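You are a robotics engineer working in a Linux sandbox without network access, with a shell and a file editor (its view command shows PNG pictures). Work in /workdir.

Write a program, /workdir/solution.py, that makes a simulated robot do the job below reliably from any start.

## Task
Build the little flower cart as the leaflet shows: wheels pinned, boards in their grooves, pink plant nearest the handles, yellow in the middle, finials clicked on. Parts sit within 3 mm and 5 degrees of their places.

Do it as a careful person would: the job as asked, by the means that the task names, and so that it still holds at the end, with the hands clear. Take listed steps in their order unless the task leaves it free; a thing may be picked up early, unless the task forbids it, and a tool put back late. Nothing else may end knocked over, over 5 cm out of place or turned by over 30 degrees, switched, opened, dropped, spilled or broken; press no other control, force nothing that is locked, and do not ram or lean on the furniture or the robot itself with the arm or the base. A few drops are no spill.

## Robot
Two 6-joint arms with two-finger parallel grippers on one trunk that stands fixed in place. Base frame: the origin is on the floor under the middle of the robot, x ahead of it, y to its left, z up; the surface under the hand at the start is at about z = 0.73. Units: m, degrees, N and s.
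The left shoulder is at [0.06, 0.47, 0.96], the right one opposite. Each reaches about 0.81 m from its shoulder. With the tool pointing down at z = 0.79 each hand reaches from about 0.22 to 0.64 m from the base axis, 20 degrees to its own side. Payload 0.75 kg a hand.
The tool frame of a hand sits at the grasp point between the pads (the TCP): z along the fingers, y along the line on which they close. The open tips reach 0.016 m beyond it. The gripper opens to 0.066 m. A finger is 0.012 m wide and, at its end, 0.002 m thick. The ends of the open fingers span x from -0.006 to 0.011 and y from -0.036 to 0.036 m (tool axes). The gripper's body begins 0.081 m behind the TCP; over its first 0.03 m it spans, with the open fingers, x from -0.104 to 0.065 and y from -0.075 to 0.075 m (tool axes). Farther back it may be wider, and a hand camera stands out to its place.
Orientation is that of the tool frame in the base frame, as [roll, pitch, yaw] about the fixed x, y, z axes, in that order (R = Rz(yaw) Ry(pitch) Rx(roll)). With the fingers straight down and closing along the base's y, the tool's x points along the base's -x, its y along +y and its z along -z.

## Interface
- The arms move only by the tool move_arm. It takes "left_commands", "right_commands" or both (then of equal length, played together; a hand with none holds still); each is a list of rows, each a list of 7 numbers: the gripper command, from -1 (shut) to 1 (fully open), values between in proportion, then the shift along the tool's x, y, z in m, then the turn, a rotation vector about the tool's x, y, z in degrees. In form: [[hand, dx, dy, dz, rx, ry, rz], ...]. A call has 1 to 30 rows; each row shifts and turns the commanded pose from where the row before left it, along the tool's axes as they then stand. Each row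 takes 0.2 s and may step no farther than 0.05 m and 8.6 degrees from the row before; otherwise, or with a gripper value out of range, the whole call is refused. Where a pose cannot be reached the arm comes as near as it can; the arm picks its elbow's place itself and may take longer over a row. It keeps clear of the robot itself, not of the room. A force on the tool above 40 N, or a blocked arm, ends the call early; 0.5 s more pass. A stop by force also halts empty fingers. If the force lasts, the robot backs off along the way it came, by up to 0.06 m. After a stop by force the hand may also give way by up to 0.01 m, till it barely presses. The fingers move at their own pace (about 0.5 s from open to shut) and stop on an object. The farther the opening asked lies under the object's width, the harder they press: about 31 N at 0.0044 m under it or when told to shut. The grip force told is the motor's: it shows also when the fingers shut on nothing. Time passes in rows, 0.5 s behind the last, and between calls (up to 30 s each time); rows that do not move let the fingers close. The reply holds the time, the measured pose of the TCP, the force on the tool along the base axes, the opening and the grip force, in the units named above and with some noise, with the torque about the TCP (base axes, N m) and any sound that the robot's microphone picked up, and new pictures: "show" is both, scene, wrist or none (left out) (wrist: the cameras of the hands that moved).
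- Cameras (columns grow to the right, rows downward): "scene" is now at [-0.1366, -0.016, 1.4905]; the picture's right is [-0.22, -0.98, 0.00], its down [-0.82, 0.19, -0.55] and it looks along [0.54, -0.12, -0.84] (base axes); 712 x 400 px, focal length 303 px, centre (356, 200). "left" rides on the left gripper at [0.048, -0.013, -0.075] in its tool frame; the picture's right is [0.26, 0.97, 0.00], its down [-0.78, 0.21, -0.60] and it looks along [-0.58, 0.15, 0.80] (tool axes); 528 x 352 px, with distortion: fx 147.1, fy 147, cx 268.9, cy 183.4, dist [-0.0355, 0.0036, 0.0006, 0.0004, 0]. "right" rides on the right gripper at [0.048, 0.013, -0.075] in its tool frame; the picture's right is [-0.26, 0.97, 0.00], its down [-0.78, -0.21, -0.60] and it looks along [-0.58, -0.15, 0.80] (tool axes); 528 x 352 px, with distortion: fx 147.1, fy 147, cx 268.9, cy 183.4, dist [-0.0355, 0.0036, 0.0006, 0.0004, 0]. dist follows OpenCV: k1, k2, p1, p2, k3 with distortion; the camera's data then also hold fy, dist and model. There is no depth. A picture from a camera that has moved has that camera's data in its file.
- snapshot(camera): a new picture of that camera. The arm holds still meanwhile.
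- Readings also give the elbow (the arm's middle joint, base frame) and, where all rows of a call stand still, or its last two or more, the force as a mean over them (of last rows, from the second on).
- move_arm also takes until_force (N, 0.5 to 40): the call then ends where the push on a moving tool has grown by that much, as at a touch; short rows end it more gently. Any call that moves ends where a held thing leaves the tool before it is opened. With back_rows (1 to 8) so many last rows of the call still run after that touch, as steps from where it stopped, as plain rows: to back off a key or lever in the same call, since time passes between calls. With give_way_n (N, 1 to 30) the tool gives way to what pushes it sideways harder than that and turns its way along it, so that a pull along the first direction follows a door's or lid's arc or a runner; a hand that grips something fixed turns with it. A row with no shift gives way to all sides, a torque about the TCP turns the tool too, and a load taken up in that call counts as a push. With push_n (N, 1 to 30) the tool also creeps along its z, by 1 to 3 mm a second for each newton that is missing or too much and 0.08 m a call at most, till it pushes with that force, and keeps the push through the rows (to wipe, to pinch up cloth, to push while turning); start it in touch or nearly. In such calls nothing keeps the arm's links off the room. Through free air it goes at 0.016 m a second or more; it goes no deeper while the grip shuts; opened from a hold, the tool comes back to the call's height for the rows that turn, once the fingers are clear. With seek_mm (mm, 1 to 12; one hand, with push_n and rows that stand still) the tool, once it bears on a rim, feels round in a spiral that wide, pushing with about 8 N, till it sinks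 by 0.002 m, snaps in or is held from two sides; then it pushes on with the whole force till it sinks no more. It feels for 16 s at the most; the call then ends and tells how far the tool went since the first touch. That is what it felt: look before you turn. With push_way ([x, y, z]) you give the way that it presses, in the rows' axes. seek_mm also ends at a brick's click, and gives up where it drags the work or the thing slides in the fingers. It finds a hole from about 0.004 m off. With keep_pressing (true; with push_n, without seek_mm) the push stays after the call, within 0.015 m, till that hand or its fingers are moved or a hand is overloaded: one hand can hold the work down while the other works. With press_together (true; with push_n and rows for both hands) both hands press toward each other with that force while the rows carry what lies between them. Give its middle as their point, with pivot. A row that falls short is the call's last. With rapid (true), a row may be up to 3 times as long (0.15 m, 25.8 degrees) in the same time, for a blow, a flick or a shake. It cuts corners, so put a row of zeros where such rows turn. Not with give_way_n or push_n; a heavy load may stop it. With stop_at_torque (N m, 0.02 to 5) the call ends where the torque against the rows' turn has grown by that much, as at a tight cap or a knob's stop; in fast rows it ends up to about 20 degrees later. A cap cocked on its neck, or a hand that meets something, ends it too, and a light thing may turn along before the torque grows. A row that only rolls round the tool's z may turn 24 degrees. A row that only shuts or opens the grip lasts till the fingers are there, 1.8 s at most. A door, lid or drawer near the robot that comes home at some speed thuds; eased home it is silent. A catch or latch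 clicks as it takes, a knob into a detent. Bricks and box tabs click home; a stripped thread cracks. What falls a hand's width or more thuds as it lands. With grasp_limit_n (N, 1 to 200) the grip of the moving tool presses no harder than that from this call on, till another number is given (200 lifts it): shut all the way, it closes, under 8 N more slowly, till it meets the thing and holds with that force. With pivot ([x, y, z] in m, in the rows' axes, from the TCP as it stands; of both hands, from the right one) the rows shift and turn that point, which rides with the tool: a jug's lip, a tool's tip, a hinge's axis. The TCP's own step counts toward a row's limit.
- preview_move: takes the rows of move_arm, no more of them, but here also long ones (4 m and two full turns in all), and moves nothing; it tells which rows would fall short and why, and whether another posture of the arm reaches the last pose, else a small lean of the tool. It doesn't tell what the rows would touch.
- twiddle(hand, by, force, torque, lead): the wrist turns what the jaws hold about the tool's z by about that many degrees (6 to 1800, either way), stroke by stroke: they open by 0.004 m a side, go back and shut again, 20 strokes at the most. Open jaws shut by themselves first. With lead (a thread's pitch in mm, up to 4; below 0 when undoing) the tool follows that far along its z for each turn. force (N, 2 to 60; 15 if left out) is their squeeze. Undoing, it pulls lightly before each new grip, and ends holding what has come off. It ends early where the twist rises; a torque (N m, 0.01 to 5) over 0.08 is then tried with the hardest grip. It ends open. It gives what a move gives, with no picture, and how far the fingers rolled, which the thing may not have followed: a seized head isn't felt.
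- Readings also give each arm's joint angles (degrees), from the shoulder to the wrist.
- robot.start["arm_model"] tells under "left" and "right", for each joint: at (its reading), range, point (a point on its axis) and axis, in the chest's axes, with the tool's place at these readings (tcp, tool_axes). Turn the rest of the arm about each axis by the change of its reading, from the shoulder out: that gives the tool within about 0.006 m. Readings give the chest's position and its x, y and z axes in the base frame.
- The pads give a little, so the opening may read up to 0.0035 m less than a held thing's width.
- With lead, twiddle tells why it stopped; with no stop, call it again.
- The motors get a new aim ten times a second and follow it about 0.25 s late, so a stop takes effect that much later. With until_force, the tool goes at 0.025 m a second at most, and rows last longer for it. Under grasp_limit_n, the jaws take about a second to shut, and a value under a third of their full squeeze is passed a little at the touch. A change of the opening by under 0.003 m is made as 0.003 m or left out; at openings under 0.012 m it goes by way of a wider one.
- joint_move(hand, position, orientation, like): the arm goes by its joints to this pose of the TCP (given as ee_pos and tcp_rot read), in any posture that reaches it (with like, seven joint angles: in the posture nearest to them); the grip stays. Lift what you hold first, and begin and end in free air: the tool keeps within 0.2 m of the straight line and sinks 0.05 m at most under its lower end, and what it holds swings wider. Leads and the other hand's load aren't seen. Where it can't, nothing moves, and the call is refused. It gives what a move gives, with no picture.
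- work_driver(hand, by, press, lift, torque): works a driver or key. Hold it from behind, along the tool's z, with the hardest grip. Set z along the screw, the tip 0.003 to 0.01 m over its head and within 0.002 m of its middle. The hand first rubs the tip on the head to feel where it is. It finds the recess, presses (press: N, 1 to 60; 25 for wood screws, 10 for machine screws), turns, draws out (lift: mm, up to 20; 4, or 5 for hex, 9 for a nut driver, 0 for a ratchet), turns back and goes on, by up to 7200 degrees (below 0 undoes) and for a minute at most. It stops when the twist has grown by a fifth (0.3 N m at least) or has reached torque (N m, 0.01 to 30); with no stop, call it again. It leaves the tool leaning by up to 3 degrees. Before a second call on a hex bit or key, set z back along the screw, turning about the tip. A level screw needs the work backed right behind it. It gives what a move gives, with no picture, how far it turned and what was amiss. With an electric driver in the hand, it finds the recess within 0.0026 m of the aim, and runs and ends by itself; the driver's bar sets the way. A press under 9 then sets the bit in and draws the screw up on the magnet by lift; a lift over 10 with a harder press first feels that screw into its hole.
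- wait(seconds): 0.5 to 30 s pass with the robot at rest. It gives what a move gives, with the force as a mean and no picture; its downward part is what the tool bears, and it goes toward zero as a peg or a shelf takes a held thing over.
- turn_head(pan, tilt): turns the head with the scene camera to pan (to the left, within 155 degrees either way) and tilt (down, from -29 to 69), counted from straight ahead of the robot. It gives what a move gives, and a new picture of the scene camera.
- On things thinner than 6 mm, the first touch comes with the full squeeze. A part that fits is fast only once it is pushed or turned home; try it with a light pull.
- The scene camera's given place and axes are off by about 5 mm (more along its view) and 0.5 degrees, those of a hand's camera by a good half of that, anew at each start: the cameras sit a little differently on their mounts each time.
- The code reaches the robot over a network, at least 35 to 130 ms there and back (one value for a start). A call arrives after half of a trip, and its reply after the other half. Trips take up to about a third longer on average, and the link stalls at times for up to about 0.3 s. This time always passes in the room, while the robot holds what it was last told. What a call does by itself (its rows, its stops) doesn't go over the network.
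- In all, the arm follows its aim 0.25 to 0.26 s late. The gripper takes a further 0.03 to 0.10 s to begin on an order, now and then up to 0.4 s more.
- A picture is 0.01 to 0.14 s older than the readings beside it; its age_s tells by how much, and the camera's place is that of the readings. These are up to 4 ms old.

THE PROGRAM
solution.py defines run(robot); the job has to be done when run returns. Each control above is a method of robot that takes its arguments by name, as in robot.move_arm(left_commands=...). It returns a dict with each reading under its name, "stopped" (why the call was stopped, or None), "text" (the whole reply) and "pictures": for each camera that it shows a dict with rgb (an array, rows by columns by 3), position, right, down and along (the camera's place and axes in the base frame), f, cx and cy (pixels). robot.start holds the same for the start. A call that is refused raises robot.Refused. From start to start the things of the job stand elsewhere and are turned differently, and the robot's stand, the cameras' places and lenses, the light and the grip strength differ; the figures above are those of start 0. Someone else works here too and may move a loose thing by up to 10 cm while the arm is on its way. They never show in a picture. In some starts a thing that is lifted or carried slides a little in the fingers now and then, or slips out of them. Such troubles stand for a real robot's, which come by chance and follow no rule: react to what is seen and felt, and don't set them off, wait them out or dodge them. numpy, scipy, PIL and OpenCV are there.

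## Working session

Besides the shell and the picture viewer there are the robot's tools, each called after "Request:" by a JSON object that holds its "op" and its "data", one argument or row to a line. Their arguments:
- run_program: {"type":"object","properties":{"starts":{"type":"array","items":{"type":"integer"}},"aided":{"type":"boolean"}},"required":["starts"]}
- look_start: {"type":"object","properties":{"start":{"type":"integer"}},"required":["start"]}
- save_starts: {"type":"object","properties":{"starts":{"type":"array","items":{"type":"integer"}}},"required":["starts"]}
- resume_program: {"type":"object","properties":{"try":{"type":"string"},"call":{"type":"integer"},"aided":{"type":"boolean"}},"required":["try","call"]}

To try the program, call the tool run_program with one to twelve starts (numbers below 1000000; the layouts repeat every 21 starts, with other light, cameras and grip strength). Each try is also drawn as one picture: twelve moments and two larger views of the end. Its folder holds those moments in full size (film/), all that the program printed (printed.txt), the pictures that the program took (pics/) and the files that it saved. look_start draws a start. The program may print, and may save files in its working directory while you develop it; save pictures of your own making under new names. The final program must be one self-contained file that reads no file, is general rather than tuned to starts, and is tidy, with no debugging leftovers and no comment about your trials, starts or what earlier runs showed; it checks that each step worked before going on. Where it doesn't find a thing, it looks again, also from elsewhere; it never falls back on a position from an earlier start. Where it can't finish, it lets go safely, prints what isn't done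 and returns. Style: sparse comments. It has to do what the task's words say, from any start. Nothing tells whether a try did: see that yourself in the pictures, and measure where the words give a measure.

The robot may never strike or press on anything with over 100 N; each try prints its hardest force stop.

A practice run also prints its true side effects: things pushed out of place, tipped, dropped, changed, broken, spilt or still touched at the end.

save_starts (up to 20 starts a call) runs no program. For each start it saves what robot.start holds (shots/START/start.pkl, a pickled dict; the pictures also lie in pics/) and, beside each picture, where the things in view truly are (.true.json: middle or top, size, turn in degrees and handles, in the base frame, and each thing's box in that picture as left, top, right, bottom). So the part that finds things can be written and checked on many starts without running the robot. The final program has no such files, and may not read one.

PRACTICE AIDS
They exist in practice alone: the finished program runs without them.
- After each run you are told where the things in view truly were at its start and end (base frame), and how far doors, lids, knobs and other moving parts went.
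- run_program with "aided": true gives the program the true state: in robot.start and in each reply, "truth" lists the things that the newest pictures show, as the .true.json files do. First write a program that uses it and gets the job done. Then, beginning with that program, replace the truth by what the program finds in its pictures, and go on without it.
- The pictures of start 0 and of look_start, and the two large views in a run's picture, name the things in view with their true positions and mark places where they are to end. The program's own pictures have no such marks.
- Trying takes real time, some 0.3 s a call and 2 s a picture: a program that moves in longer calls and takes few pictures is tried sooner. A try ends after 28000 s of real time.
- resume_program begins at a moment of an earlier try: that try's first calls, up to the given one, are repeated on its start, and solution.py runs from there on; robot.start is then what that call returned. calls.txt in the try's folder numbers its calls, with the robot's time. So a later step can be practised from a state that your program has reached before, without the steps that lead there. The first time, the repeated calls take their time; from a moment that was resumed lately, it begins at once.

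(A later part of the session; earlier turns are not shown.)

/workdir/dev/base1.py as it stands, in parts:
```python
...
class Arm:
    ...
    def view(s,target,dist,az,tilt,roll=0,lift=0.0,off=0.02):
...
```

View /workdir/pics/a.png

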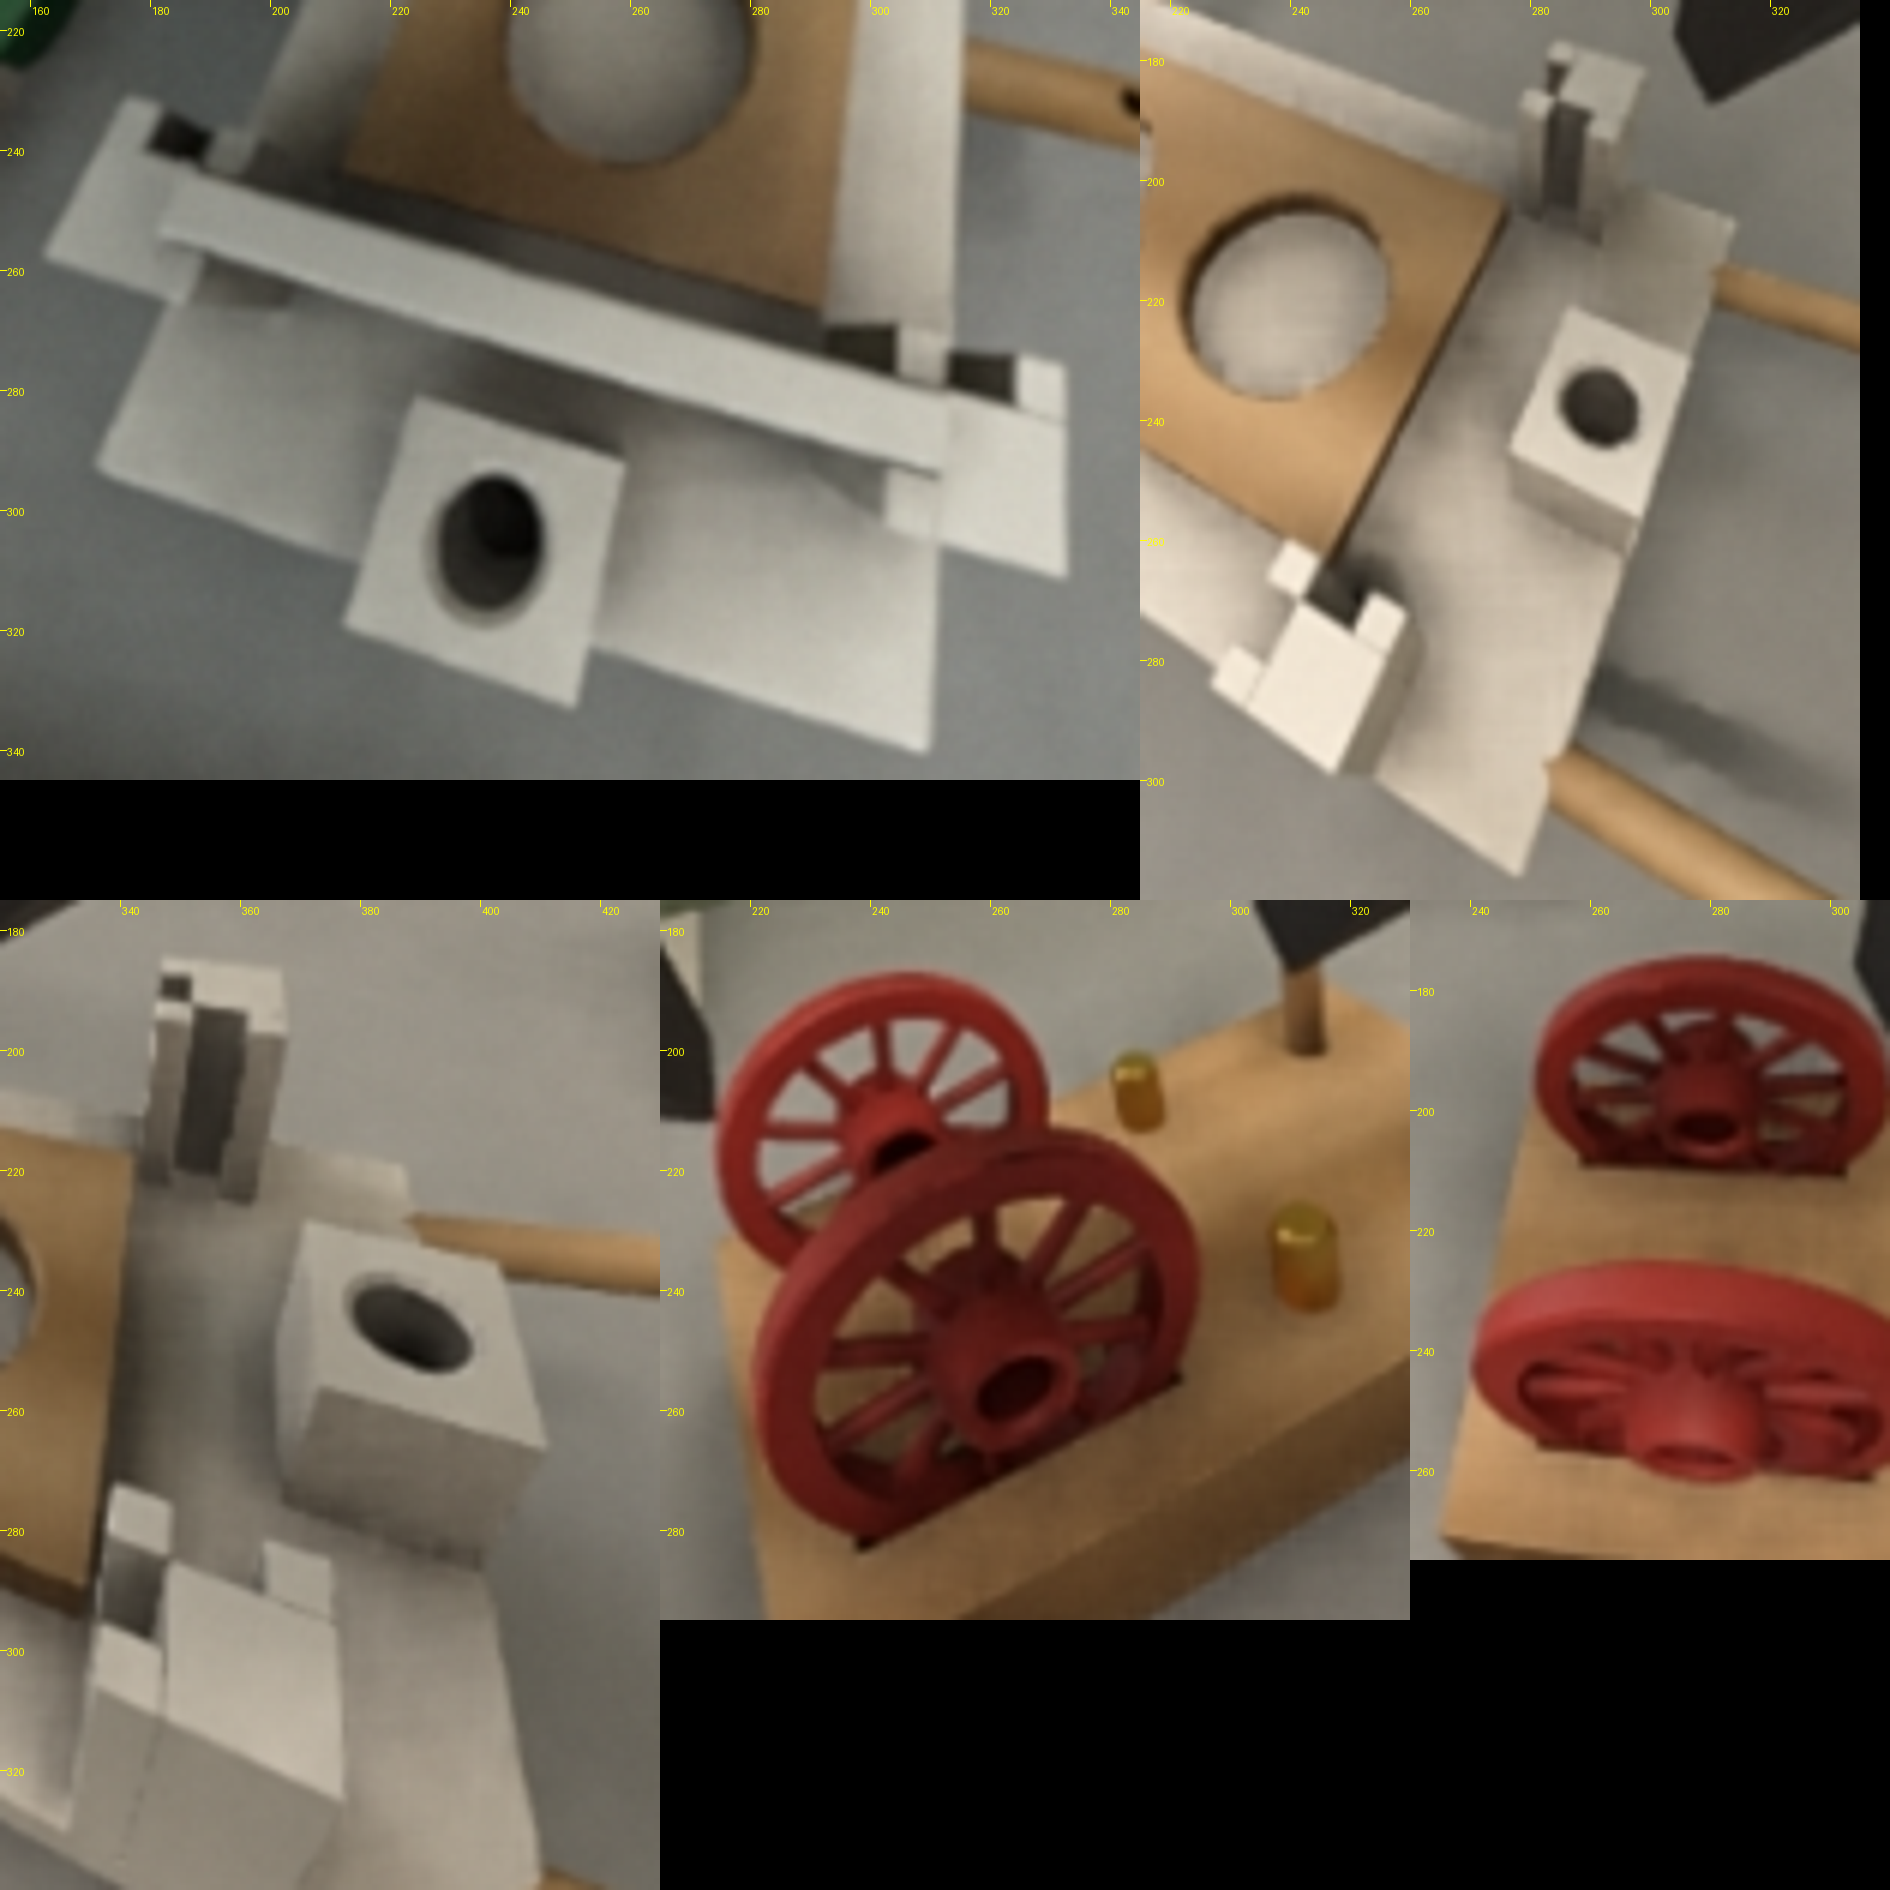

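```bash
cd /workdir; cat > dev/p0.py <<'EOF'
import json,numpy as np
c=json.load(open('runs/003_start0/pics/004_scene.json'))
def bp(u,v,z):
    u=200+u/5; v=100+v/5
    r=np.array(c['along'])+np.array(c['right'])*(u-c['cx'])/c['f']+np.array(c['down'])*(v-c['cy'])/c['f']
    p=np.array(c['position']); w=p+r*(0.73+z-p[2])/r[2]-[0.443,0.021,0]
    a=np.radians(89); return np.round([1000*(w[0]*np.cos(a)+w[1]*np.sin(a)),1000*(-w[0]*np.sin(a)+w[1]*np.cos(a))],1)
for n,u,v,z in [('deck',505,835,.056),('deck',920,835,.056),('deck',525,700,.056),('deck',912,700,.056),('hand',990,812,.053),('hand',978,710,.053),('sock',525,737,.08),('sock',899,737,.08),('hole',624,755,.062),('hole',713,755,.062),('hole',803,755,.062),('axle',637,912,.037),('axle',657,663,.037),('pin',638,890,.042),('post',550,782,.094),('post',868,782,.094),('post',566,665,.094),('post',865,668,.094),('tray',575,797,.062),('tray',852,797,.062),('tray',580,713,.062),('leg',880,872,0)]:
    print(n,bp(u,v,z))
for n,u,v in [('plate',0,0)]: pass
c=json.load(open('shots/0/pics/000_scene.json'))
for z in (0.78,0.8,0.833):
  for u,v in [(37,305),(550,190),(677,378)]:
    r=np.array(c['along'])+np.array(c['right'])*(u-c['cx'])/c['f']+np.array(c['down'])*(v-c['cy'])/c['f']
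    p=np.array(c['position']); print(z,(p+r*(z-p[2])/r[2]).round(3))
EOF
python3 dev/p0.py
cat > dev/10_math.py <<'EOF'
"""Builds the flower cart: wheels, linch pins, boards, poles and plants, canopy, finials.

Every part has a solid model. The models are fitted to the edges in the pictures, which
gives the parts' places and the arms' true postures; all moves are planned on these models.
"""
import itertools

import cv2
import numpy as np
from scipy.spatial.transform import Rotation

MM = 0.001
DEG = np.pi / 180
TABLE = 0.73
EX, EY, EZ = np.eye(3)


def unit(v):
    v = np.asarray(v, float)
    return v / np.maximum(np.linalg.norm(v, axis=-1, keepdims=True), 1e-12)


def cross(a, b):
    a, b = np.asarray(a), np.asarray(b)
    return np.stack([a[..., 1] * b[..., 2] - a[..., 2] * b[..., 1], a[..., 2] * b[..., 0] - a[..., 0] * b[..., 2],
                     a[..., 0] * b[..., 1] - a[..., 1] * b[..., 0]], -1)


def skew(v):
    return np.array([[0, -v[2], v[1]], [v[2], 0, -v[0]], [-v[1], v[0], 0]])


def turn(rotvec):
    angle = np.linalg.norm(rotvec)
    if angle < 1e-12:
        return np.eye(3)
    k = skew(np.asarray(rotvec) / angle)
    return np.eye(3) + np.sin(angle) * k + (1 - np.cos(angle)) * k @ k


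def rotvec(R):
    return Rotation.from_matrix(R[:3, :3]).as_rotvec()


def rx(deg):
    c, s = np.cos(deg * DEG), np.sin(deg * DEG)
    return np.array([[1, 0, 0], [0, c, -s], [0, s, c]])


def ry(deg):
    c, s = np.cos(deg * DEG), np.sin(deg * DEG)
    return np.array([[c, 0, s], [0, 1, 0], [-s, 0, c]])


def rz(deg):
    c, s = np.cos(deg * DEG), np.sin(deg * DEG)
    return np.array([[c, -s, 0], [s, c, 0], [0, 0, 1]])


def pose(p=(0, 0, 0), R=np.eye(3)):
    T = np.eye(4)
    T[:3, :3], T[:3, 3] = R, p
    return T


def inv(T):
    return pose(-T[:3, :3].T @ T[:3, 3], T[:3, :3].T)


def put(T, points):
    return np.asarray(points) @ T[:3, :3].T + T[:3, 3]


def shifted(T, by):
    return pose(T[:3, 3] + by, T[:3, :3])


def nudged(T, d):
    """T shifted by d[:3] and turned by d[3:] about its own origin, in the parent's axes."""
    return pose(T[:3, 3] + d[:3], turn(d[3:6]) @ T[:3, :3])


def offset(A, B):
    """The nudge that takes A to B."""
    return np.r_[B[:3, 3] - A[:3, 3], rotvec(B[:3, :3] @ A[:3, :3].T)]


def frame(z, x_hint=None):
    z = unit(z)
    if x_hint is None or np.linalg.norm(cross(z, x_hint)) < 1e-6:
        x_hint = EX if abs(z[0]) < 0.9 else EY
    y = unit(cross(z, x_hint))
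    return np.stack([cross(y, z), y, z], 1)


def angle(a, b):
    return np.arccos(np.clip(unit(a) @ unit(b), -1, 1)) / DEG


def heading(v):
    return np.arctan2(v[1], v[0]) / DEG


def wrap(deg, period=360):
    return (deg + period / 2) % period - period / 2
EOF
cat > dev/20_solid.py <<'EOF'


# ---------------------------------------------------------------- solid models (sizes in mm)

(UNKNOWN, GREY, WHITE, WOOD, RED, BRASS, SAGE, GREEN, CLAY, PINK, YELLOW, PURPLE, DARK, BLACK) = range(14)
COLOURS = np.array([(120, 120, 112), (128, 127, 122), (192, 187, 174), (158, 115, 70), (145, 38, 34), (135, 98, 30),
                    (80, 112, 76), (34, 84, 44), (135, 66, 42), (185, 110, 120), (185, 145, 40), (75, 40, 125),
                    (45, 40, 30), (32, 32, 32)], float)
BOX, CONE, BALL = range(3)


class Solid:
    """A box, a cone frustum along its z, or a ball; `cuts` are solids taken out of it."""

    def __init__(self, kind, colour, T, size, cuts=(), edges=True):
        self.kind, self.colour, self.T, self.size = kind, colour, T, np.array(size, float) * MM
        self.cuts, self.edges = list(cuts), edges


def box(colour, xs, ys, zs, T=np.eye(4), **more):
    lims = np.array([xs, ys, zs], float)
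    return Solid(BOX, colour, T @ pose(lims.mean(1) * MM), abs(lims[:, 1] - lims[:, 0]) / 2, **more)


def cone(colour, a, b, r0, r1=None, **more):
    a, b = np.array(a, float), np.array(b, float)
    size = (r0, r0 if r1 is None else r1, np.linalg.norm(b - a) / 2)
    return Solid(CONE, colour, pose((a + b) / 2 * MM, frame(b - a)), size, **more)


def ball(colour, centre, r, **more):
    return Solid(BALL, colour, pose(np.array(centre, float) * MM), (r, r, r), **more)


def spans(kind, size, o, d):
    """Where rays (origin o[m], directions d[n, m]) enter and leave m solids of one kind."""
    d = np.where(abs(d) < 1e-9, 1e-9, d)
    if kind == BOX:
        t0, t1 = (-size - o) / d, (size - o) / d
        return np.minimum(t0, t1).max(-1), np.maximum(t0, t1).min(-1)
    if kind == BALL:
        b = (o * d).sum(-1)
        disc = b * b - (o * o).sum(-1) + size[:, 0] ** 2
        root = np.sqrt(abs(disc))
        return np.where(disc > 0, -b - root, np.inf), -b + root
    slope = (size[:, 1] - size[:, 0]) / (2 * size[:, 2])
    r, dr = size[:, :2].mean(1) + slope * o[:, 2], slope * d[..., 2]
    a = d[..., 0] ** 2 + d[..., 1] ** 2 - dr * dr
    a = np.where(abs(a) < 1e-12, 1e-12, a)
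    b = o[:, 0] * d[..., 0] + o[:, 1] * d[..., 1] - r * dr
    disc = b * b - a * (o[:, 0] ** 2 + o[:, 1] ** 2 - r * r)
    root = np.sqrt(abs(disc))
    lo, hi = (-b - root) / a, (-b + root) / a
    hi = np.where((a < 0) & (dr > 0), np.inf, hi)
    lo = np.where((a < 0) & (dr <= 0), -np.inf, lo)
    t0, t1 = (-size[:, 2] - o[:, 2]) / d[..., 2], (size[:, 2] - o[:, 2]) / d[..., 2]
    return np.where(disc > 0, np.maximum(lo, np.minimum(t0, t1)), np.inf), np.minimum(hi, np.maximum(t0, t1))


def ring(r, z, n):
    a = (np.arange(n) + 0.5) * 2 * np.pi / n
    c, s, o = np.cos(a), np.sin(a), np.zeros(n)
    return np.stack([r * c, r * s, o + z], 1), np.stack([-s, c, o], 1)


def stretch(a, b, step):
    n = max(1, int(np.linalg.norm(b - a) / step + 0.37))
    t = (np.arange(n)[:, None] + 0.5) / n
    return a + t * (b - a), np.repeat(unit(b - a)[None], n, 0)


class Shape:
    def __init__(self, solids, marks=()):
        self.solids, self.marks, self.outlines = solids, marks, {}
        self.all = solids + list({id(c): c for s in solids for c in s.cuts}.values())
        self.cut_by = [(i, self.all.index(c)) for i, s in enumerate(solids) for c in s.cuts]
        self.kind = np.array([s.kind for s in self.all])
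        self.colour = np.array([s.colour for s in self.all])
        self.size = np.array([s.size for s in self.all])
        self.R = np.array([s.T[:3, :3] for s in self.all])
        self.p = np.array([s.T[:3, 3] for s in self.all])
        self.half = np.where((self.kind == CONE)[:, None], np.c_[[self.size[:, :2].max(1)] * 2 + [self.size[:, 2]]].T,
                             self.size)
        reach = (abs(self.R) @ self.half[..., None])[:len(solids), :, 0]
        self.lo, self.hi = (self.p[:len(solids)] - reach).min(0), (self.p[:len(solids)] + reach).max(0)
        self.centre, self.radius = (self.lo + self.hi) / 2, np.linalg.norm(self.hi - self.lo) / 2

    def cast(self, eye, rays):
        """Distance, colour and normal where rays from eye first meet the shape."""
        n, m = len(rays), len(self.all)
        o = np.einsum('mj,mji->mi', eye - self.p, self.R)
        t0, t1 = np.empty((n, m)), np.empty((n, m))
        for kind in set(self.kind):
            k = np.flatnonzero(self.kind == kind)
            d = (rays @ self.R[k].transpose(1, 0, 2).reshape(3, -1)).reshape(n, len(k), 3)
            t0[:, k], t1[:, k] = spans(kind, self.size[k], o[k], d)
        t0[t0 > t1] = np.inf
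        t, face = t0[:, :len(self.solids)].copy(), np.tile(np.arange(len(self.solids)), (n, 1))
        for i, c in self.cut_by * 2:
            inside = (t0[:, c] - 2e-4 <= t[:, i]) & (t[:, i] < t1[:, c])
            t[inside, i], face[inside, i] = t1[inside, c], c
        t[(t > t1[:, :len(self.solids)] - 1e-5) | (t < 0.005)] = np.inf
        first = t.argmin(1)
        t, face = t[np.arange(n), first], face[np.arange(n), first]
        at = np.einsum('nj,nji->ni', eye + rays * np.minimum(t, 9)[:, None] - self.p[face], self.R[face])
        size, kind = self.size[face], self.kind[face]
        normal = np.eye(3)[(abs(at) - size).argmax(1)] * np.sign(at)
        side = np.c_[unit(at[:, :2]), (size[:, 0] - size[:, 1]) / (2 * size[:, 2])]
        cap = abs(at[:, 2:]) > size[:, 2:] - 1e-6
        normal = np.where((kind == CONE)[:, None], np.where(cap, EZ * np.sign(at), unit(side)), normal)
        normal = np.where((kind == BALL)[:, None], unit(at), normal)
        normal = np.einsum('nij,nj->ni', self.R[face], normal) * np.where(face == first, 1, -1)[:, None]
        return t, self.colour[face], normal

    def outline(self, eye, step):
        """Points and tangents on all edges and on the round solids' contours as seen from eye."""
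        if step not in self.outlines:
            parts = [(np.zeros((0, 3)), np.zeros((0, 3)))]
            for s in (s for s in self.all if s.edges and s.kind != BALL):
                if s.kind == BOX:
                    corners = [np.array(c) for c in itertools.product((-1, 1), repeat=3)]
                    lines = [stretch(a * s.size, b * s.size, step)
                             for a, b in itertools.combinations(corners, 2) if abs(a - b).sum() == 2]
                else:
                    lines = [ring(r, z, max(10, int(6.3 * r / step)))
                             for r, z in ((s.size[0], -s.size[2]), (s.size[1], s.size[2]))]
                parts += [(put(s.T, p), t @ s.T[:3, :3].T) for p, t in lines]
            for mark in self.marks:
                parts += [stretch(a * MM, b * MM, step) for a, b in zip(mark, mark[1:])]
            self.outlines[step] = [np.concatenate(x) for x in zip(*parts)]
        parts = [self.outlines[step]]
        for s in (s for s in self.solids if s.edges and s.kind != BOX):
            e = put(inv(s.T), eye)
            if s.kind == BALL:
                r, far = s.size[0], np.linalg.norm(e)
                p, t = ring(r * np.sqrt(max(1 - (r / far) ** 2, 0)), r * r / far, max(16, int(6.3 * r / step)))
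                lines = [(p @ frame(e).T, t @ frame(e).T)]
            else:
                r0, r1, h = s.size
                c = np.clip(((r0 + r1) / 2 + (r1 - r0) / (2 * h) * e[2]) / max(np.hypot(*e[:2]), 1e-6), -1, 1)
                ways = [rz(heading(e) + sign * np.arccos(c) / DEG)[:, 0] for sign in (1, -1)]
                lines = [stretch(u * r0 - EZ * h, u * r1 + EZ * h, step) for u in ways]
            parts += [(put(s.T, p), t @ s.T[:3, :3].T) for p, t in lines]
        return [np.concatenate(x) for x in zip(*parts)]

    def distance(self, points):
        """About how far each point lies outside the shape; holes count as filled."""
        n = len(self.solids)
        at = (points @ self.R[:n].transpose(1, 0, 2).reshape(3, -1)).reshape(len(points), n, 3)
        at -= np.einsum('mj,mji->mi', self.p[:n], self.R[:n])
        size, q = self.size[:n], abs(at) - self.size[:n]
        k = self.kind[:n] == CONE
        along = np.clip(at[:, k, 2] / size[k, 2], -1, 1) / 2 + 0.5
        q[:, k, 0] = np.hypot(at[:, k, 0], at[:, k, 1]) - size[k, 0] - along * (size[k, 1] - size[k, 0])
        q[:, k, 1] = -1
        d = np.sqrt((np.maximum(q, 0) ** 2).sum(-1)) + np.minimum(q.max(-1), 0)
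        k = self.kind[:n] == BALL
        d[:, k] = np.linalg.norm(at[:, k], axis=-1) - size[k, 0]
        return d.min(1)


def cast(bodies, eye, rays):
    """What rays from eye meet among (shape, pose) bodies on the table: distance, colour, normal, body."""
    t = np.where(rays[:, 2] < -1e-6, (TABLE - 2e-4 - eye[2]) / np.minimum(rays[:, 2], -1e-6), 9.0)
    colour, normal = np.where(t < 1.6, GREY, UNKNOWN), np.tile(EZ, (len(rays), 1))
    which = np.full(len(rays), -1)
    for i, (shape, T) in enumerate(bodies):
        to = put(T, shape.centre) - eye
        along = rays @ to
        k = np.flatnonzero((to @ to - along ** 2 < shape.radius ** 2) & (along > -shape.radius))
        if len(k):
            ti, ci, ni = shape.cast(put(inv(T), eye), rays[k] @ T[:3, :3])
            near = ti < t[k]
            k = k[near]
            t[k], colour[k], normal[k], which[k] = ti[near], ci[near], ni[near] @ T[:3, :3].T, i
    return t, colour, normal, which


# ---------------------------------------------------------------- pictures

class View:
    """A picture with its lens; points are given in the camera's axes (right, down, along)."""

    def __init__(self, picture):
        self.rgb = np.asarray(picture['rgb'])[..., :3].astype(np.float32)
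        self.f = np.array([picture['f'], picture.get('fy', picture['f'])], float)
        self.c = np.array([picture['cx'], picture['cy']], float) - 0.5
        self.dist = np.array(picture.get('dist', np.zeros(5)), float)
        R = np.stack([picture['right'], picture['down'], picture['along']], 1)
        self.told = pose(picture['position'], Rotation.from_matrix(R).as_matrix())
        self.size = np.array(self.rgb.shape[1::-1])
        self.log = cv2.GaussianBlur(np.log(self.rgb + 25), (0, 0), 0.6)

    def warp(self, xy):
        k1, k2, p1, p2, k3 = self.dist
        x, y = xy[..., 0], xy[..., 1]
        r2 = np.minimum(x * x + y * y, 7)
        k = 1 + r2 * (k1 + r2 * (k2 + r2 * k3))
        return np.stack([x * k + 2 * p1 * x * y + p2 * (r2 + 2 * x * x),
                         y * k + p1 * (r2 + 2 * y * y) + 2 * p2 * x * y], -1)

    def project(self, points):
        return self.warp(points[..., :2] / np.maximum(points[..., 2:], 1e-3)) * self.f + self.c

    def rays(self, pixels):
        target = (np.asarray(pixels, float) - self.c) / self.f
        xy = target.copy()
        for _ in range(8 if self.dist.any() else 0):
            xy += 1.08 * (target - self.warp(xy))
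        return unit(np.concatenate([xy, np.ones_like(xy[..., :1])], -1))

    def shows(self, points, border=3):
        uv = self.project(points)
        return (points[..., 2] > 0.01) & ((uv > border) & (uv < self.size - 1 - border)).all(-1)

    @staticmethod
    def sample(image, uv):
        flat = uv.reshape(-1, 2).astype(np.float32)
        flat = np.r_[flat, np.zeros((-len(flat) % 512 or 512, 2), np.float32)].reshape(-1, 512, 2)
        out = cv2.remap(image, flat, None, cv2.INTER_LINEAR, borderMode=cv2.BORDER_REPLICATE)
        return out.reshape((-1,) + image.shape[2:])[:uv.size // 2].reshape(uv.shape[:-1] + image.shape[2:])
EOF
```

```text
deck [135.8  50.8]
deck [-102.    46.6]
deck [138.7 -49.8]
deck [-102.2  -54.1]
hand [-144.    27.7]
hand [-143.1  -49.3]
sock [129.1  -1.3]
sock [-90.8  -5.2]
hole [72.2 -3.2]
hole [19.1 -4.2]
hole [-34.6  -5.1]
axle [58.  87.9]
axle [ 61.3 -98.9]
pin [58.1 76.8]
post [107.3  41.7]
post [-70.9  38.6]
post [109.  -45.5]
post [-71.3 -46.3]
tray [97.8 27.9]
tray [-63.2  25.1]
tray [102.2 -35. ]
leg [-82.   33.9]
0.78 [0.2   0.655 0.78 ]
0.78 [ 0.228 -0.669  0.78 ]
0.78 [-0.246 -0.658  0.78 ]
0.8 [0.19  0.636 0.8  ]
0.8 [ 0.218 -0.651  0.8  ]
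0.8 [-0.243 -0.639  0.8  ]
0.833 [0.175 0.605 0.833]
0.833 [ 0.201 -0.62   0.833]
0.833 [-0.238 -0.61   0.833]
```

```bash
cd /workdir; cat > dev/25_edges.py <<'EOF'


# ---------------------------------------------------------------- model edges against picture edges

class Edges:
    """Visible edge points of the wanted bodies, with the step in colour expected across each."""

    def __init__(self, view, cam, bodies, wanted, hidden=None, spacing=3.0):
        eye, back = cam[:3, 3], inv(cam)
        parts = []
        for i in wanted:
            shape, T = bodies[i]
            far = max(np.linalg.norm(put(T, shape.centre) - eye), 0.08)
            step = 2.0 ** (round(2 * np.log2(spacing * far / view.f[0])) / 2)
            p, t = shape.outline(put(inv(T), eye), step)
            parts.append((np.full(len(p), i), np.arange(len(p)), np.full(len(p), step), p, put(back @ T, p),
                          t @ (back @ T)[:3, :3].T))
        body, index, step, local, p, t = (np.concatenate(x) for x in zip(*parts))
        uv = view.project(p)
        run = (view.project(p + t * 1e-4) - uv) * step[:, None] / 1e-4
        keep = view.shows(p) & (np.linalg.norm(run, axis=1) > 0.3)
        if hidden is not None:
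            keep &= view.sample(hidden, uv) < 0.5
        body, index, step, local, p, uv, run = (x[keep] for x in (body, index, step, local, p, uv, run))
        normal, far = unit(run) @ [[0, 1], [-1, 0]], np.linalg.norm(p, axis=1)

        def look(k, side):
            return cast(bodies, eye, view.rays(uv[k] + side * normal[k]) @ cam[:3, :3].T)

        (ta, ca, na, wa), (tb, cb, nb, wb) = look(slice(None), -0.06), look(slice(None), 0.06)
        slack = 0.001 + far * 0.012
        on = ((wa == body) & (abs(ta - far) < slack)) | ((wb == body) & (abs(tb - far) < slack))
        jump = abs(ta - tb) > 0.004
        k = np.flatnonzero(on & (np.minimum(ta, tb) > far - slack) & ((ca != cb) | jump | ((na * nb).sum(1) < 0.75)))
        (_, ca2, na2, _), (_, cb2, nb2, _) = look(k, -1.7), look(k, 1.7)
        ca, cb, na, nb = ca[k], cb[k], na[k], nb[k]
        self.clean = (ca == ca2) & (cb == cb2) & ((na * na2).sum(1) > 0.45) & ((nb * nb2).sum(1) > 0.45)
        na, nb = np.where(self.clean[:, None], na2, na), np.where(self.clean[:, None], nb2, nb)
        self.body, self.index, self.step, self.local = body[k], index[k], step[k], local[k]
        self.uv, self.normal, self.colours = uv[k], normal[k], np.c_[ca, cb]
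        self.length = np.minimum(np.linalg.norm(run[k], axis=1) / 3, 1)
        a, b = (np.log(COLOURS[c] * (0.68 + 0.32 * n[:, 2:]) + 25) for c, n in ((ca, na), (cb, nb)))
        light = (b - a).mean(1, keepdims=True)
        hue = b - a - light
        self.either = ((np.linalg.norm(hue, axis=1) < 0.12) & (abs(light[:, 0]) < 0.2)) | (ca * cb == UNKNOWN)
        self.way = np.where(self.either[:, None], unit(np.ones(3)), unit(hue + 0.3 * light))
        coloured = (ca * cb == UNKNOWN) & (np.linalg.norm(hue, axis=1) > 0.25)
        self.way[coloured], self.either[coloured] = unit(hue[coloured]), False
        self.expected = np.maximum(((b - a) * self.way).sum(1), 0.2)
        self.contact = ~jump[k] & (ca == cb) & ((na * nb).sum(1) < 0.5) & ((ta[k] + tb[k]) / 2 < far[k])

    def __len__(self):
        return len(self.uv)

    def response(self, view, steps):
        """How much the picture looks like the expected edge at these steps along each normal, from 0 to 1."""
        at = self.uv[:, None] + self.normal[:, None] * steps[:, None]
        n = self.normal[:, None]
        change = view.sample(view.log, at + n) - view.sample(view.log, at - n)
        score = (change * self.way[:, None]).sum(-1)
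        score = np.where(self.either[:, None], abs(score), score)
        return score / (abs(score) + 0.35 * self.expected[:, None])

    def match(self, view, reach, count=3):
        """Up to count candidate offsets (px along the normal) for each point, and their strengths."""
        steps = np.arange(-2 * reach - 1, 2 * reach + 2) / 2
        s = self.response(view, steps)
        peak = np.where((s[:, 1:-1] >= s[:, :-2]) & (s[:, 1:-1] > s[:, 2:]), s[:, 1:-1], 0)
        best = np.argsort(-peak, 1)[:, :count]
        strength, where = np.take_along_axis(peak, best, 1), steps[1:-1][best]
        fine = where[..., None] + np.arange(-5, 6) / 2
        raw = view.sample(view.rgb, self.uv[:, None, None] + self.normal[:, None, None] * fine[..., None])
        slope = ((raw[:, :, 4:] - raw[:, :, :-4]) * (raw[:, :, 8:9] - raw[:, :, 2:3])).sum(-1)
        j = slope[..., 1:-1].argmax(-1)[..., None]
        a, b, c = (np.take_along_axis(slope, j + i, -1)[..., 0] for i in range(3))
        sub = np.clip(0.5 * (a - c) / np.minimum(a - 2 * b + c, -1e-6), -1, 1)
        return where + (j[..., 0] - 2 + sub) / 2, np.where(strength > 0.3, strength, 0)
EOF
cat > dev/ident.py <<'EOF'
import sys, json, glob, pickle, time
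from PIL import Image
for f in ('10_math','20_solid','25_edges'): exec(open(f'/workdir/dev/{f}.py').read())
def load(path):
    d=json.load(open(path[:-4]+'.json')); d['rgb']=np.array(Image.open(path).convert('RGB')); v=View(d); v.path=path; return v
def render(view,cam,bodies,roi=None):
    W,H=view.size; u,v=np.meshgrid(np.arange(W),np.arange(H)); rays=view.rays(np.stack([u,v],-1).reshape(-1,2))@cam[:3,:3].T
    out=[]
    for k in range(0,len(rays),20000):
        t,c,n,w=cast(bodies,cam[:3,3],rays[k:k+20000]); out.append(COLOURS[c]*(0.68+0.32*n[:,2:]+0.08*n[:,:1]))
    return np.concatenate(out).reshape(H,W,3).astype(np.uint8)
def overlay(view,E,sc=3,res=None,crop=True,pad=15):
    im=cv2.resize(view.rgb.clip(0,255).astype(np.uint8),None,fx=sc,fy=sc,interpolation=cv2.INTER_CUBIC)
    for k,(p,n) in enumerate(zip(E.uv,E.normal)):
        t=np.array([n[1],-n[0]])*0.7; a=((p+0.5-t)*sc-0.5)*16; b=((p+0.5+t)*sc-0.5)*16
        col=(0,255,255) if res is None else ((0,255,0) if abs(res[k])<0.5 else (255,255,0) if abs(res[k])<1.2 else (255,0,255))
        cv2.line(im,tuple(int(x) for x in a),tuple(int(x) for x in b),col,1,cv2.LINE_AA,4)
    if crop and len(E):
        lo=np.maximum(E.uv.min(0)-pad,0).astype(int)*sc; hi=(E.uv.max(0)+pad).astype(int)*sc; im=im[lo[1]:hi[1],lo[0]:hi[0]]
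    return im[::-1,::-1] if view.size[0]==528 else im
def sheet(ims,out,W=1900):
    rows=[[]]
    for i in ims:
        if rows[-1] and sum(j.shape[1] for j in rows[-1])+i.shape[1]>W: rows.append([])
        rows[-1].append(i)
    S=np.zeros((sum(max(j.shape[0] for j in r) for r in rows),max(sum(j.shape[1] for j in r) for r in rows),3),np.uint8); y=0
    for r in rows:
        x=0
        for j in r: S[y:y+j.shape[0],x:x+j.shape[1]]=j; x+=j.shape[1]
        y+=max(j.shape[0] for j in r)
    Image.fromarray(S).save(out)
def dark_mask(paths):
    m=np.median([np.array(Image.open(p).convert('L')) for p in paths],0)<62
    m=cv2.morphologyEx(m.astype(np.uint8),cv2.MORPH_OPEN,np.ones((3,3)))
    return cv2.dilate(m,np.ones((7,7))).astype(np.float32)
EOF
cat > dev/shapes0.py <<'EOF'
P0=dict(dl=120,dw=50,dz0=50,dz=56,tl=81,tw=30,tz=62,hx=53,hr=17.5,sx=110,sh=10,sz=80,sr=5.5,sr2=6.5,px=86.5,py=38.5,px1=97.5,py1=49.5,lx=82,ly=34,gx=93.5,gy=45.5,pz=94,
 fx0=87,fx1=93,fz=94.1,ax=40,az=37,ar=5,al=92,ac=2,pin=80,pr=2.7,hy=38,hz=53,hrad=4,hl=160,lgx=-100,lgy=38,lgh=5,bx=6,by0=40,by1=48,bz=30,ppx=40,ppy=30,pph=4,
 brl=97.5,brw=65,brh=18,slw=3.7,sll=87,sls=39,bl=86,bw=3,bz1=44,bsz=19,bsh=2,bsl=78,tsl=30,
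 wrl=90,wrw=50,wrh=27,wx=-45,wy=30,pnx=15,pox=65,wz=52,wR=37,wr=29,wt=4,hubr=10,hubl=11,bore=5.5,hub2r=13,hub2l=5,spr=2,wa0=0,wa1=0,
 por=5,pot=3,posh=134,poz=6,potip=2,potl=3,pnr=6,pnz=43.5,
 cl=121,crw=8,crz=49,crz0=33,chx=110,chr=3.5,cw=55,cez=12,cs0=38,cn=11,cth=2,csl=121,cvz=5,
 pb=16,pt=21,prim=23,prz=38,ph=48,fr=9,fsr=6.5,fc=3)
def chassis(P):
    g=type('g',(),P)
    holes=[cone(DARK,(x,0,g.dz),(x,0,g.tz),g.hr) for x in (-g.hx,0,g.hx)]
    for h in holes: h.colour=WOOD
    S=[box(WHITE,(-g.dl,g.dl),(-g.dw,g.dw),(g.dz0,g.dz)),box(WOOD,(-g.tl,g.tl),(-g.tw,g.tw),(g.dz,g.tz),cuts=holes),
       box(WHITE,(g.fx0,g.fx1),(-g.py,g.py),(g.dz,g.fz))]
    marks=[]; pinholes=[]
    for s in (-1,1):
        S.append(box(WHITE,(s*g.sx-g.sh,s*g.sx+g.sh),(-g.sh,g.sh),(g.dz,g.sz),cuts=[cone(DARK,(s*g.sx,0,g.dz),(s*g.sx,0,g.sz),g.sr2)]))
        for t in (-1,1):
            for xs,ys in (((g.px,g.px1),(g.py,g.py1)),((g.lx,g.px),(g.ly,g.py)),((g.lx,g.px),(g.gy,g.py1)),((g.gx,g.px1),(g.ly,g.py))):
                S.append(box(WHITE,np.multiply(xs,s),np.multiply(ys,t),(g.dz,g.pz)))
        S.append(cone(WOOD,(-g.hl,s*g.hy,g.hz),(-g.dl+5,s*g.hy,g.hz),g.hrad))
        S.append(box(WHITE,(g.lgx-g.lgh,g.lgx+g.lgh),(s*g.lgy-g.lgh,s*g.lgy+g.lgh),(0,g.dz0)))
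        S.append(box(WHITE,(g.ax-g.bx,g.ax+g.bx),(s*g.by0,s*g.by1),(g.bz,g.dz0)))
        S.append(box(WHITE,(g.ppx-g.pph,g.ppx+g.pph),(s*g.ppy-g.pph,s*g.ppy+g.pph),(0,g.dz0)))
        S.append(cone(WOOD,(g.ax,s*(g.al-g.ac),g.az),(g.ax,s*g.al,g.az),g.ar,g.ar-g.ac*0.75))
        pinholes.append(cone(DARK,(g.ax,s*g.pin,g.az-9),(g.ax,s*g.pin,g.az+9),g.pr,edges=False))
        a=np.linspace(0,2*np.pi,13); marks.append(np.c_[g.ax+g.pr*np.cos(a),s*g.pin+g.pr*np.sin(a),g.az+np.sqrt(g.ar**2-(g.pr*np.cos(a))**2)])
    S.append(cone(WOOD,(g.ax,-g.al+g.ac,g.az),(g.ax,g.al-g.ac,g.az),g.ar,cuts=pinholes))
    return Shape(S,marks)
def boardrack(P):
    g=type('g',(),P)
    S=[box(WOOD,(-g.brl,g.brl),(-g.brw,g.brw),(0,g.brh),cuts=[box(DARK,(-l,l),(y-g.slw,y+g.slw),(6,g.brh),edges=False) for l,y in ((g.sll,-50),(g.sll,0),(g.sls,50))])]
    for l,sl,y in ((86,g.bsl,-50),(86,g.bsl,0),(38,g.tsl,50)):
        S+= [box(SAGE,(-l,l),(y-g.bw,y+g.bw),(6,g.bz1)),box(WHITE,(-sl,sl),(y-g.bw-.1,y+g.bw+.1),(6+g.bsz-g.bsh,6+g.bsz+g.bsh))]
    return Shape(S)
def wheel(g,T,a0=0):
    bore=cone(DARK,(0,0,-g.hubl),(0,0,g.hubl),g.bore); bore.colour=DARK
    inner=cone(RED,(0,0,-g.wt),(0,0,g.wt),g.wr)
    S=[cone(RED,(0,0,-g.wt),(0,0,g.wt),g.wR,cuts=[inner]),cone(RED,(0,0,-g.hubl),(0,0,g.hubl),g.hubr,cuts=[bore]),cone(RED,(0,0,-g.hub2l),(0,0,g.hub2l),g.hub2r,cuts=[bore])]
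    for k in range(10):
        u=rz(a0+36*k)[:,0]; S.append(cone(RED,u*g.hubr,u*(g.wr+1),g.spr))
    for s in S+[bore,inner]: s.T=T@s.T
    return S
def wheelrack(P):
    g=type('g',(),P)
    S=[box(WOOD,(-g.wrl,g.wrl),(-g.wrw,g.wrw),(0,g.wrh))]
    for y,a in ((-g.wy,g.wa0),(g.wy,g.wa1)):
        S+=wheel(g,pose(np.array([g.wx,y,g.wz])*MM,rx(90)),a)
        S+=[cone(WOOD,(g.pox,y,g.poz),(g.pox,y,g.poz+g.posh),g.por),cone(WOOD,(g.pox,y,g.poz+g.posh),(g.pox,y,160-g.potl),g.pot),cone(WOOD,(g.pox,y,160-g.potl),(g.pox,y,160),g.pot,g.potip),
            cone(BRASS,(g.pnx,y,g.wrh),(g.pnx,y,g.pnz),g.pnr)]
    return Shape(S)
def canopy(P):
    g=type('g',(),P)
    S=[box(WHITE,(-g.cl,g.cl),(-g.crw,g.crw),(g.crz0,g.crz),cuts=[cone(DARK,(s*g.chx,0,g.crz0),(s*g.chx,0,g.crz),g.chr) for s in (-1,1)])]
    n=int(g.cn); w=2*g.csl/n
    for s in (-1,1):
        T=pose(np.array([0,0,g.cs0])*MM,rz(90-90*s)@rx(-np.arctan2(g.cs0-g.cez,g.cw)/DEG)); L=np.hypot(g.cw,g.cs0-g.cez)
        for k in range(n):
            c=GREEN if k%2==0 else WHITE
            S.append(box(c,(-g.csl+k*w,-g.csl+k*w+w),(0,L),(-g.cth,0),T))
            S.append(box(c,(-g.csl+k*w,-g.csl+k*w+w),(s*g.cw,s*(g.cw-2)),(g.cvz,g.cez),edges=False))
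    return Shape(S)
def pot(P,c):
    g=type('g',(),P)
    return Shape([cone(CLAY,(0,0,0),(0,0,g.prz),g.pb,g.pt),cone(CLAY,(0,0,g.prz),(0,0,g.ph),g.prim),ball(c,(0,0,54),17.5,edges=False)])
def finial(P):
    g=type('g',(),P)
    return Shape([ball(RED,(0,0,g.fc),g.fr),cone(RED,(0,0,-12),(0,0,0),g.fsr)])
def planar(x,y,yaw): return pose((x,y,TABLE),rz(yaw))
def build(P): return [chassis(P),boardrack(P),wheelrack(P),canopy(P),pot(P,PINK),pot(P,YELLOW),pot(P,PURPLE),finial(P),finial(P)]
def poses0():
    return [planar(0.443,0.021,89)@pose((0.02,0,0)),planar(0.473,0.312,-87),planar(0.584,-0.27,-88),planar(0.625,0.213,-93),planar(0.468,-0.198,0),planar(0.321,-0.331,0),planar(0.361,-0.244,0),
      pose((0.597,0.479,0.7385),rz(-61+180)@ry(81)),pose((0.607,0.045,0.7385),rz(159+180)@ry(81))]
EOF
cat > dev/t1.py <<'EOF'
exec(open('/workdir/dev/ident.py').read()); exec(open('/workdir/dev/shapes0.py').read())
D='/workdir/runs/004_start0/pics/'
B=list(zip(build(P0),poses0())); ims=[]
M={s:dark_mask(glob.glob(D+f'*_{s}.png')) for s in ('left','right')}
for n in ['022_left','027_left','052_left','067_left','090_right','108_right']:
    v=load(D+n+'.png'); t=time.time(); E=Edges(v,v.told,B,range(len(B)),M[n[4:]]); print(len(E),time.time()-t)
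    ims.append(overlay(v,E,2,crop=False)[:550,100:1000])
sheet(ims,'/workdir/pics/a.png')
EOF
python3 dev/t1.py
```

```text
1661 0.13312816619873047
1685 0.13685941696166992
1034 0.0486757755279541
926 0.08341217041015625
1410 0.0719146728515625
747 0.03846001625061035
```

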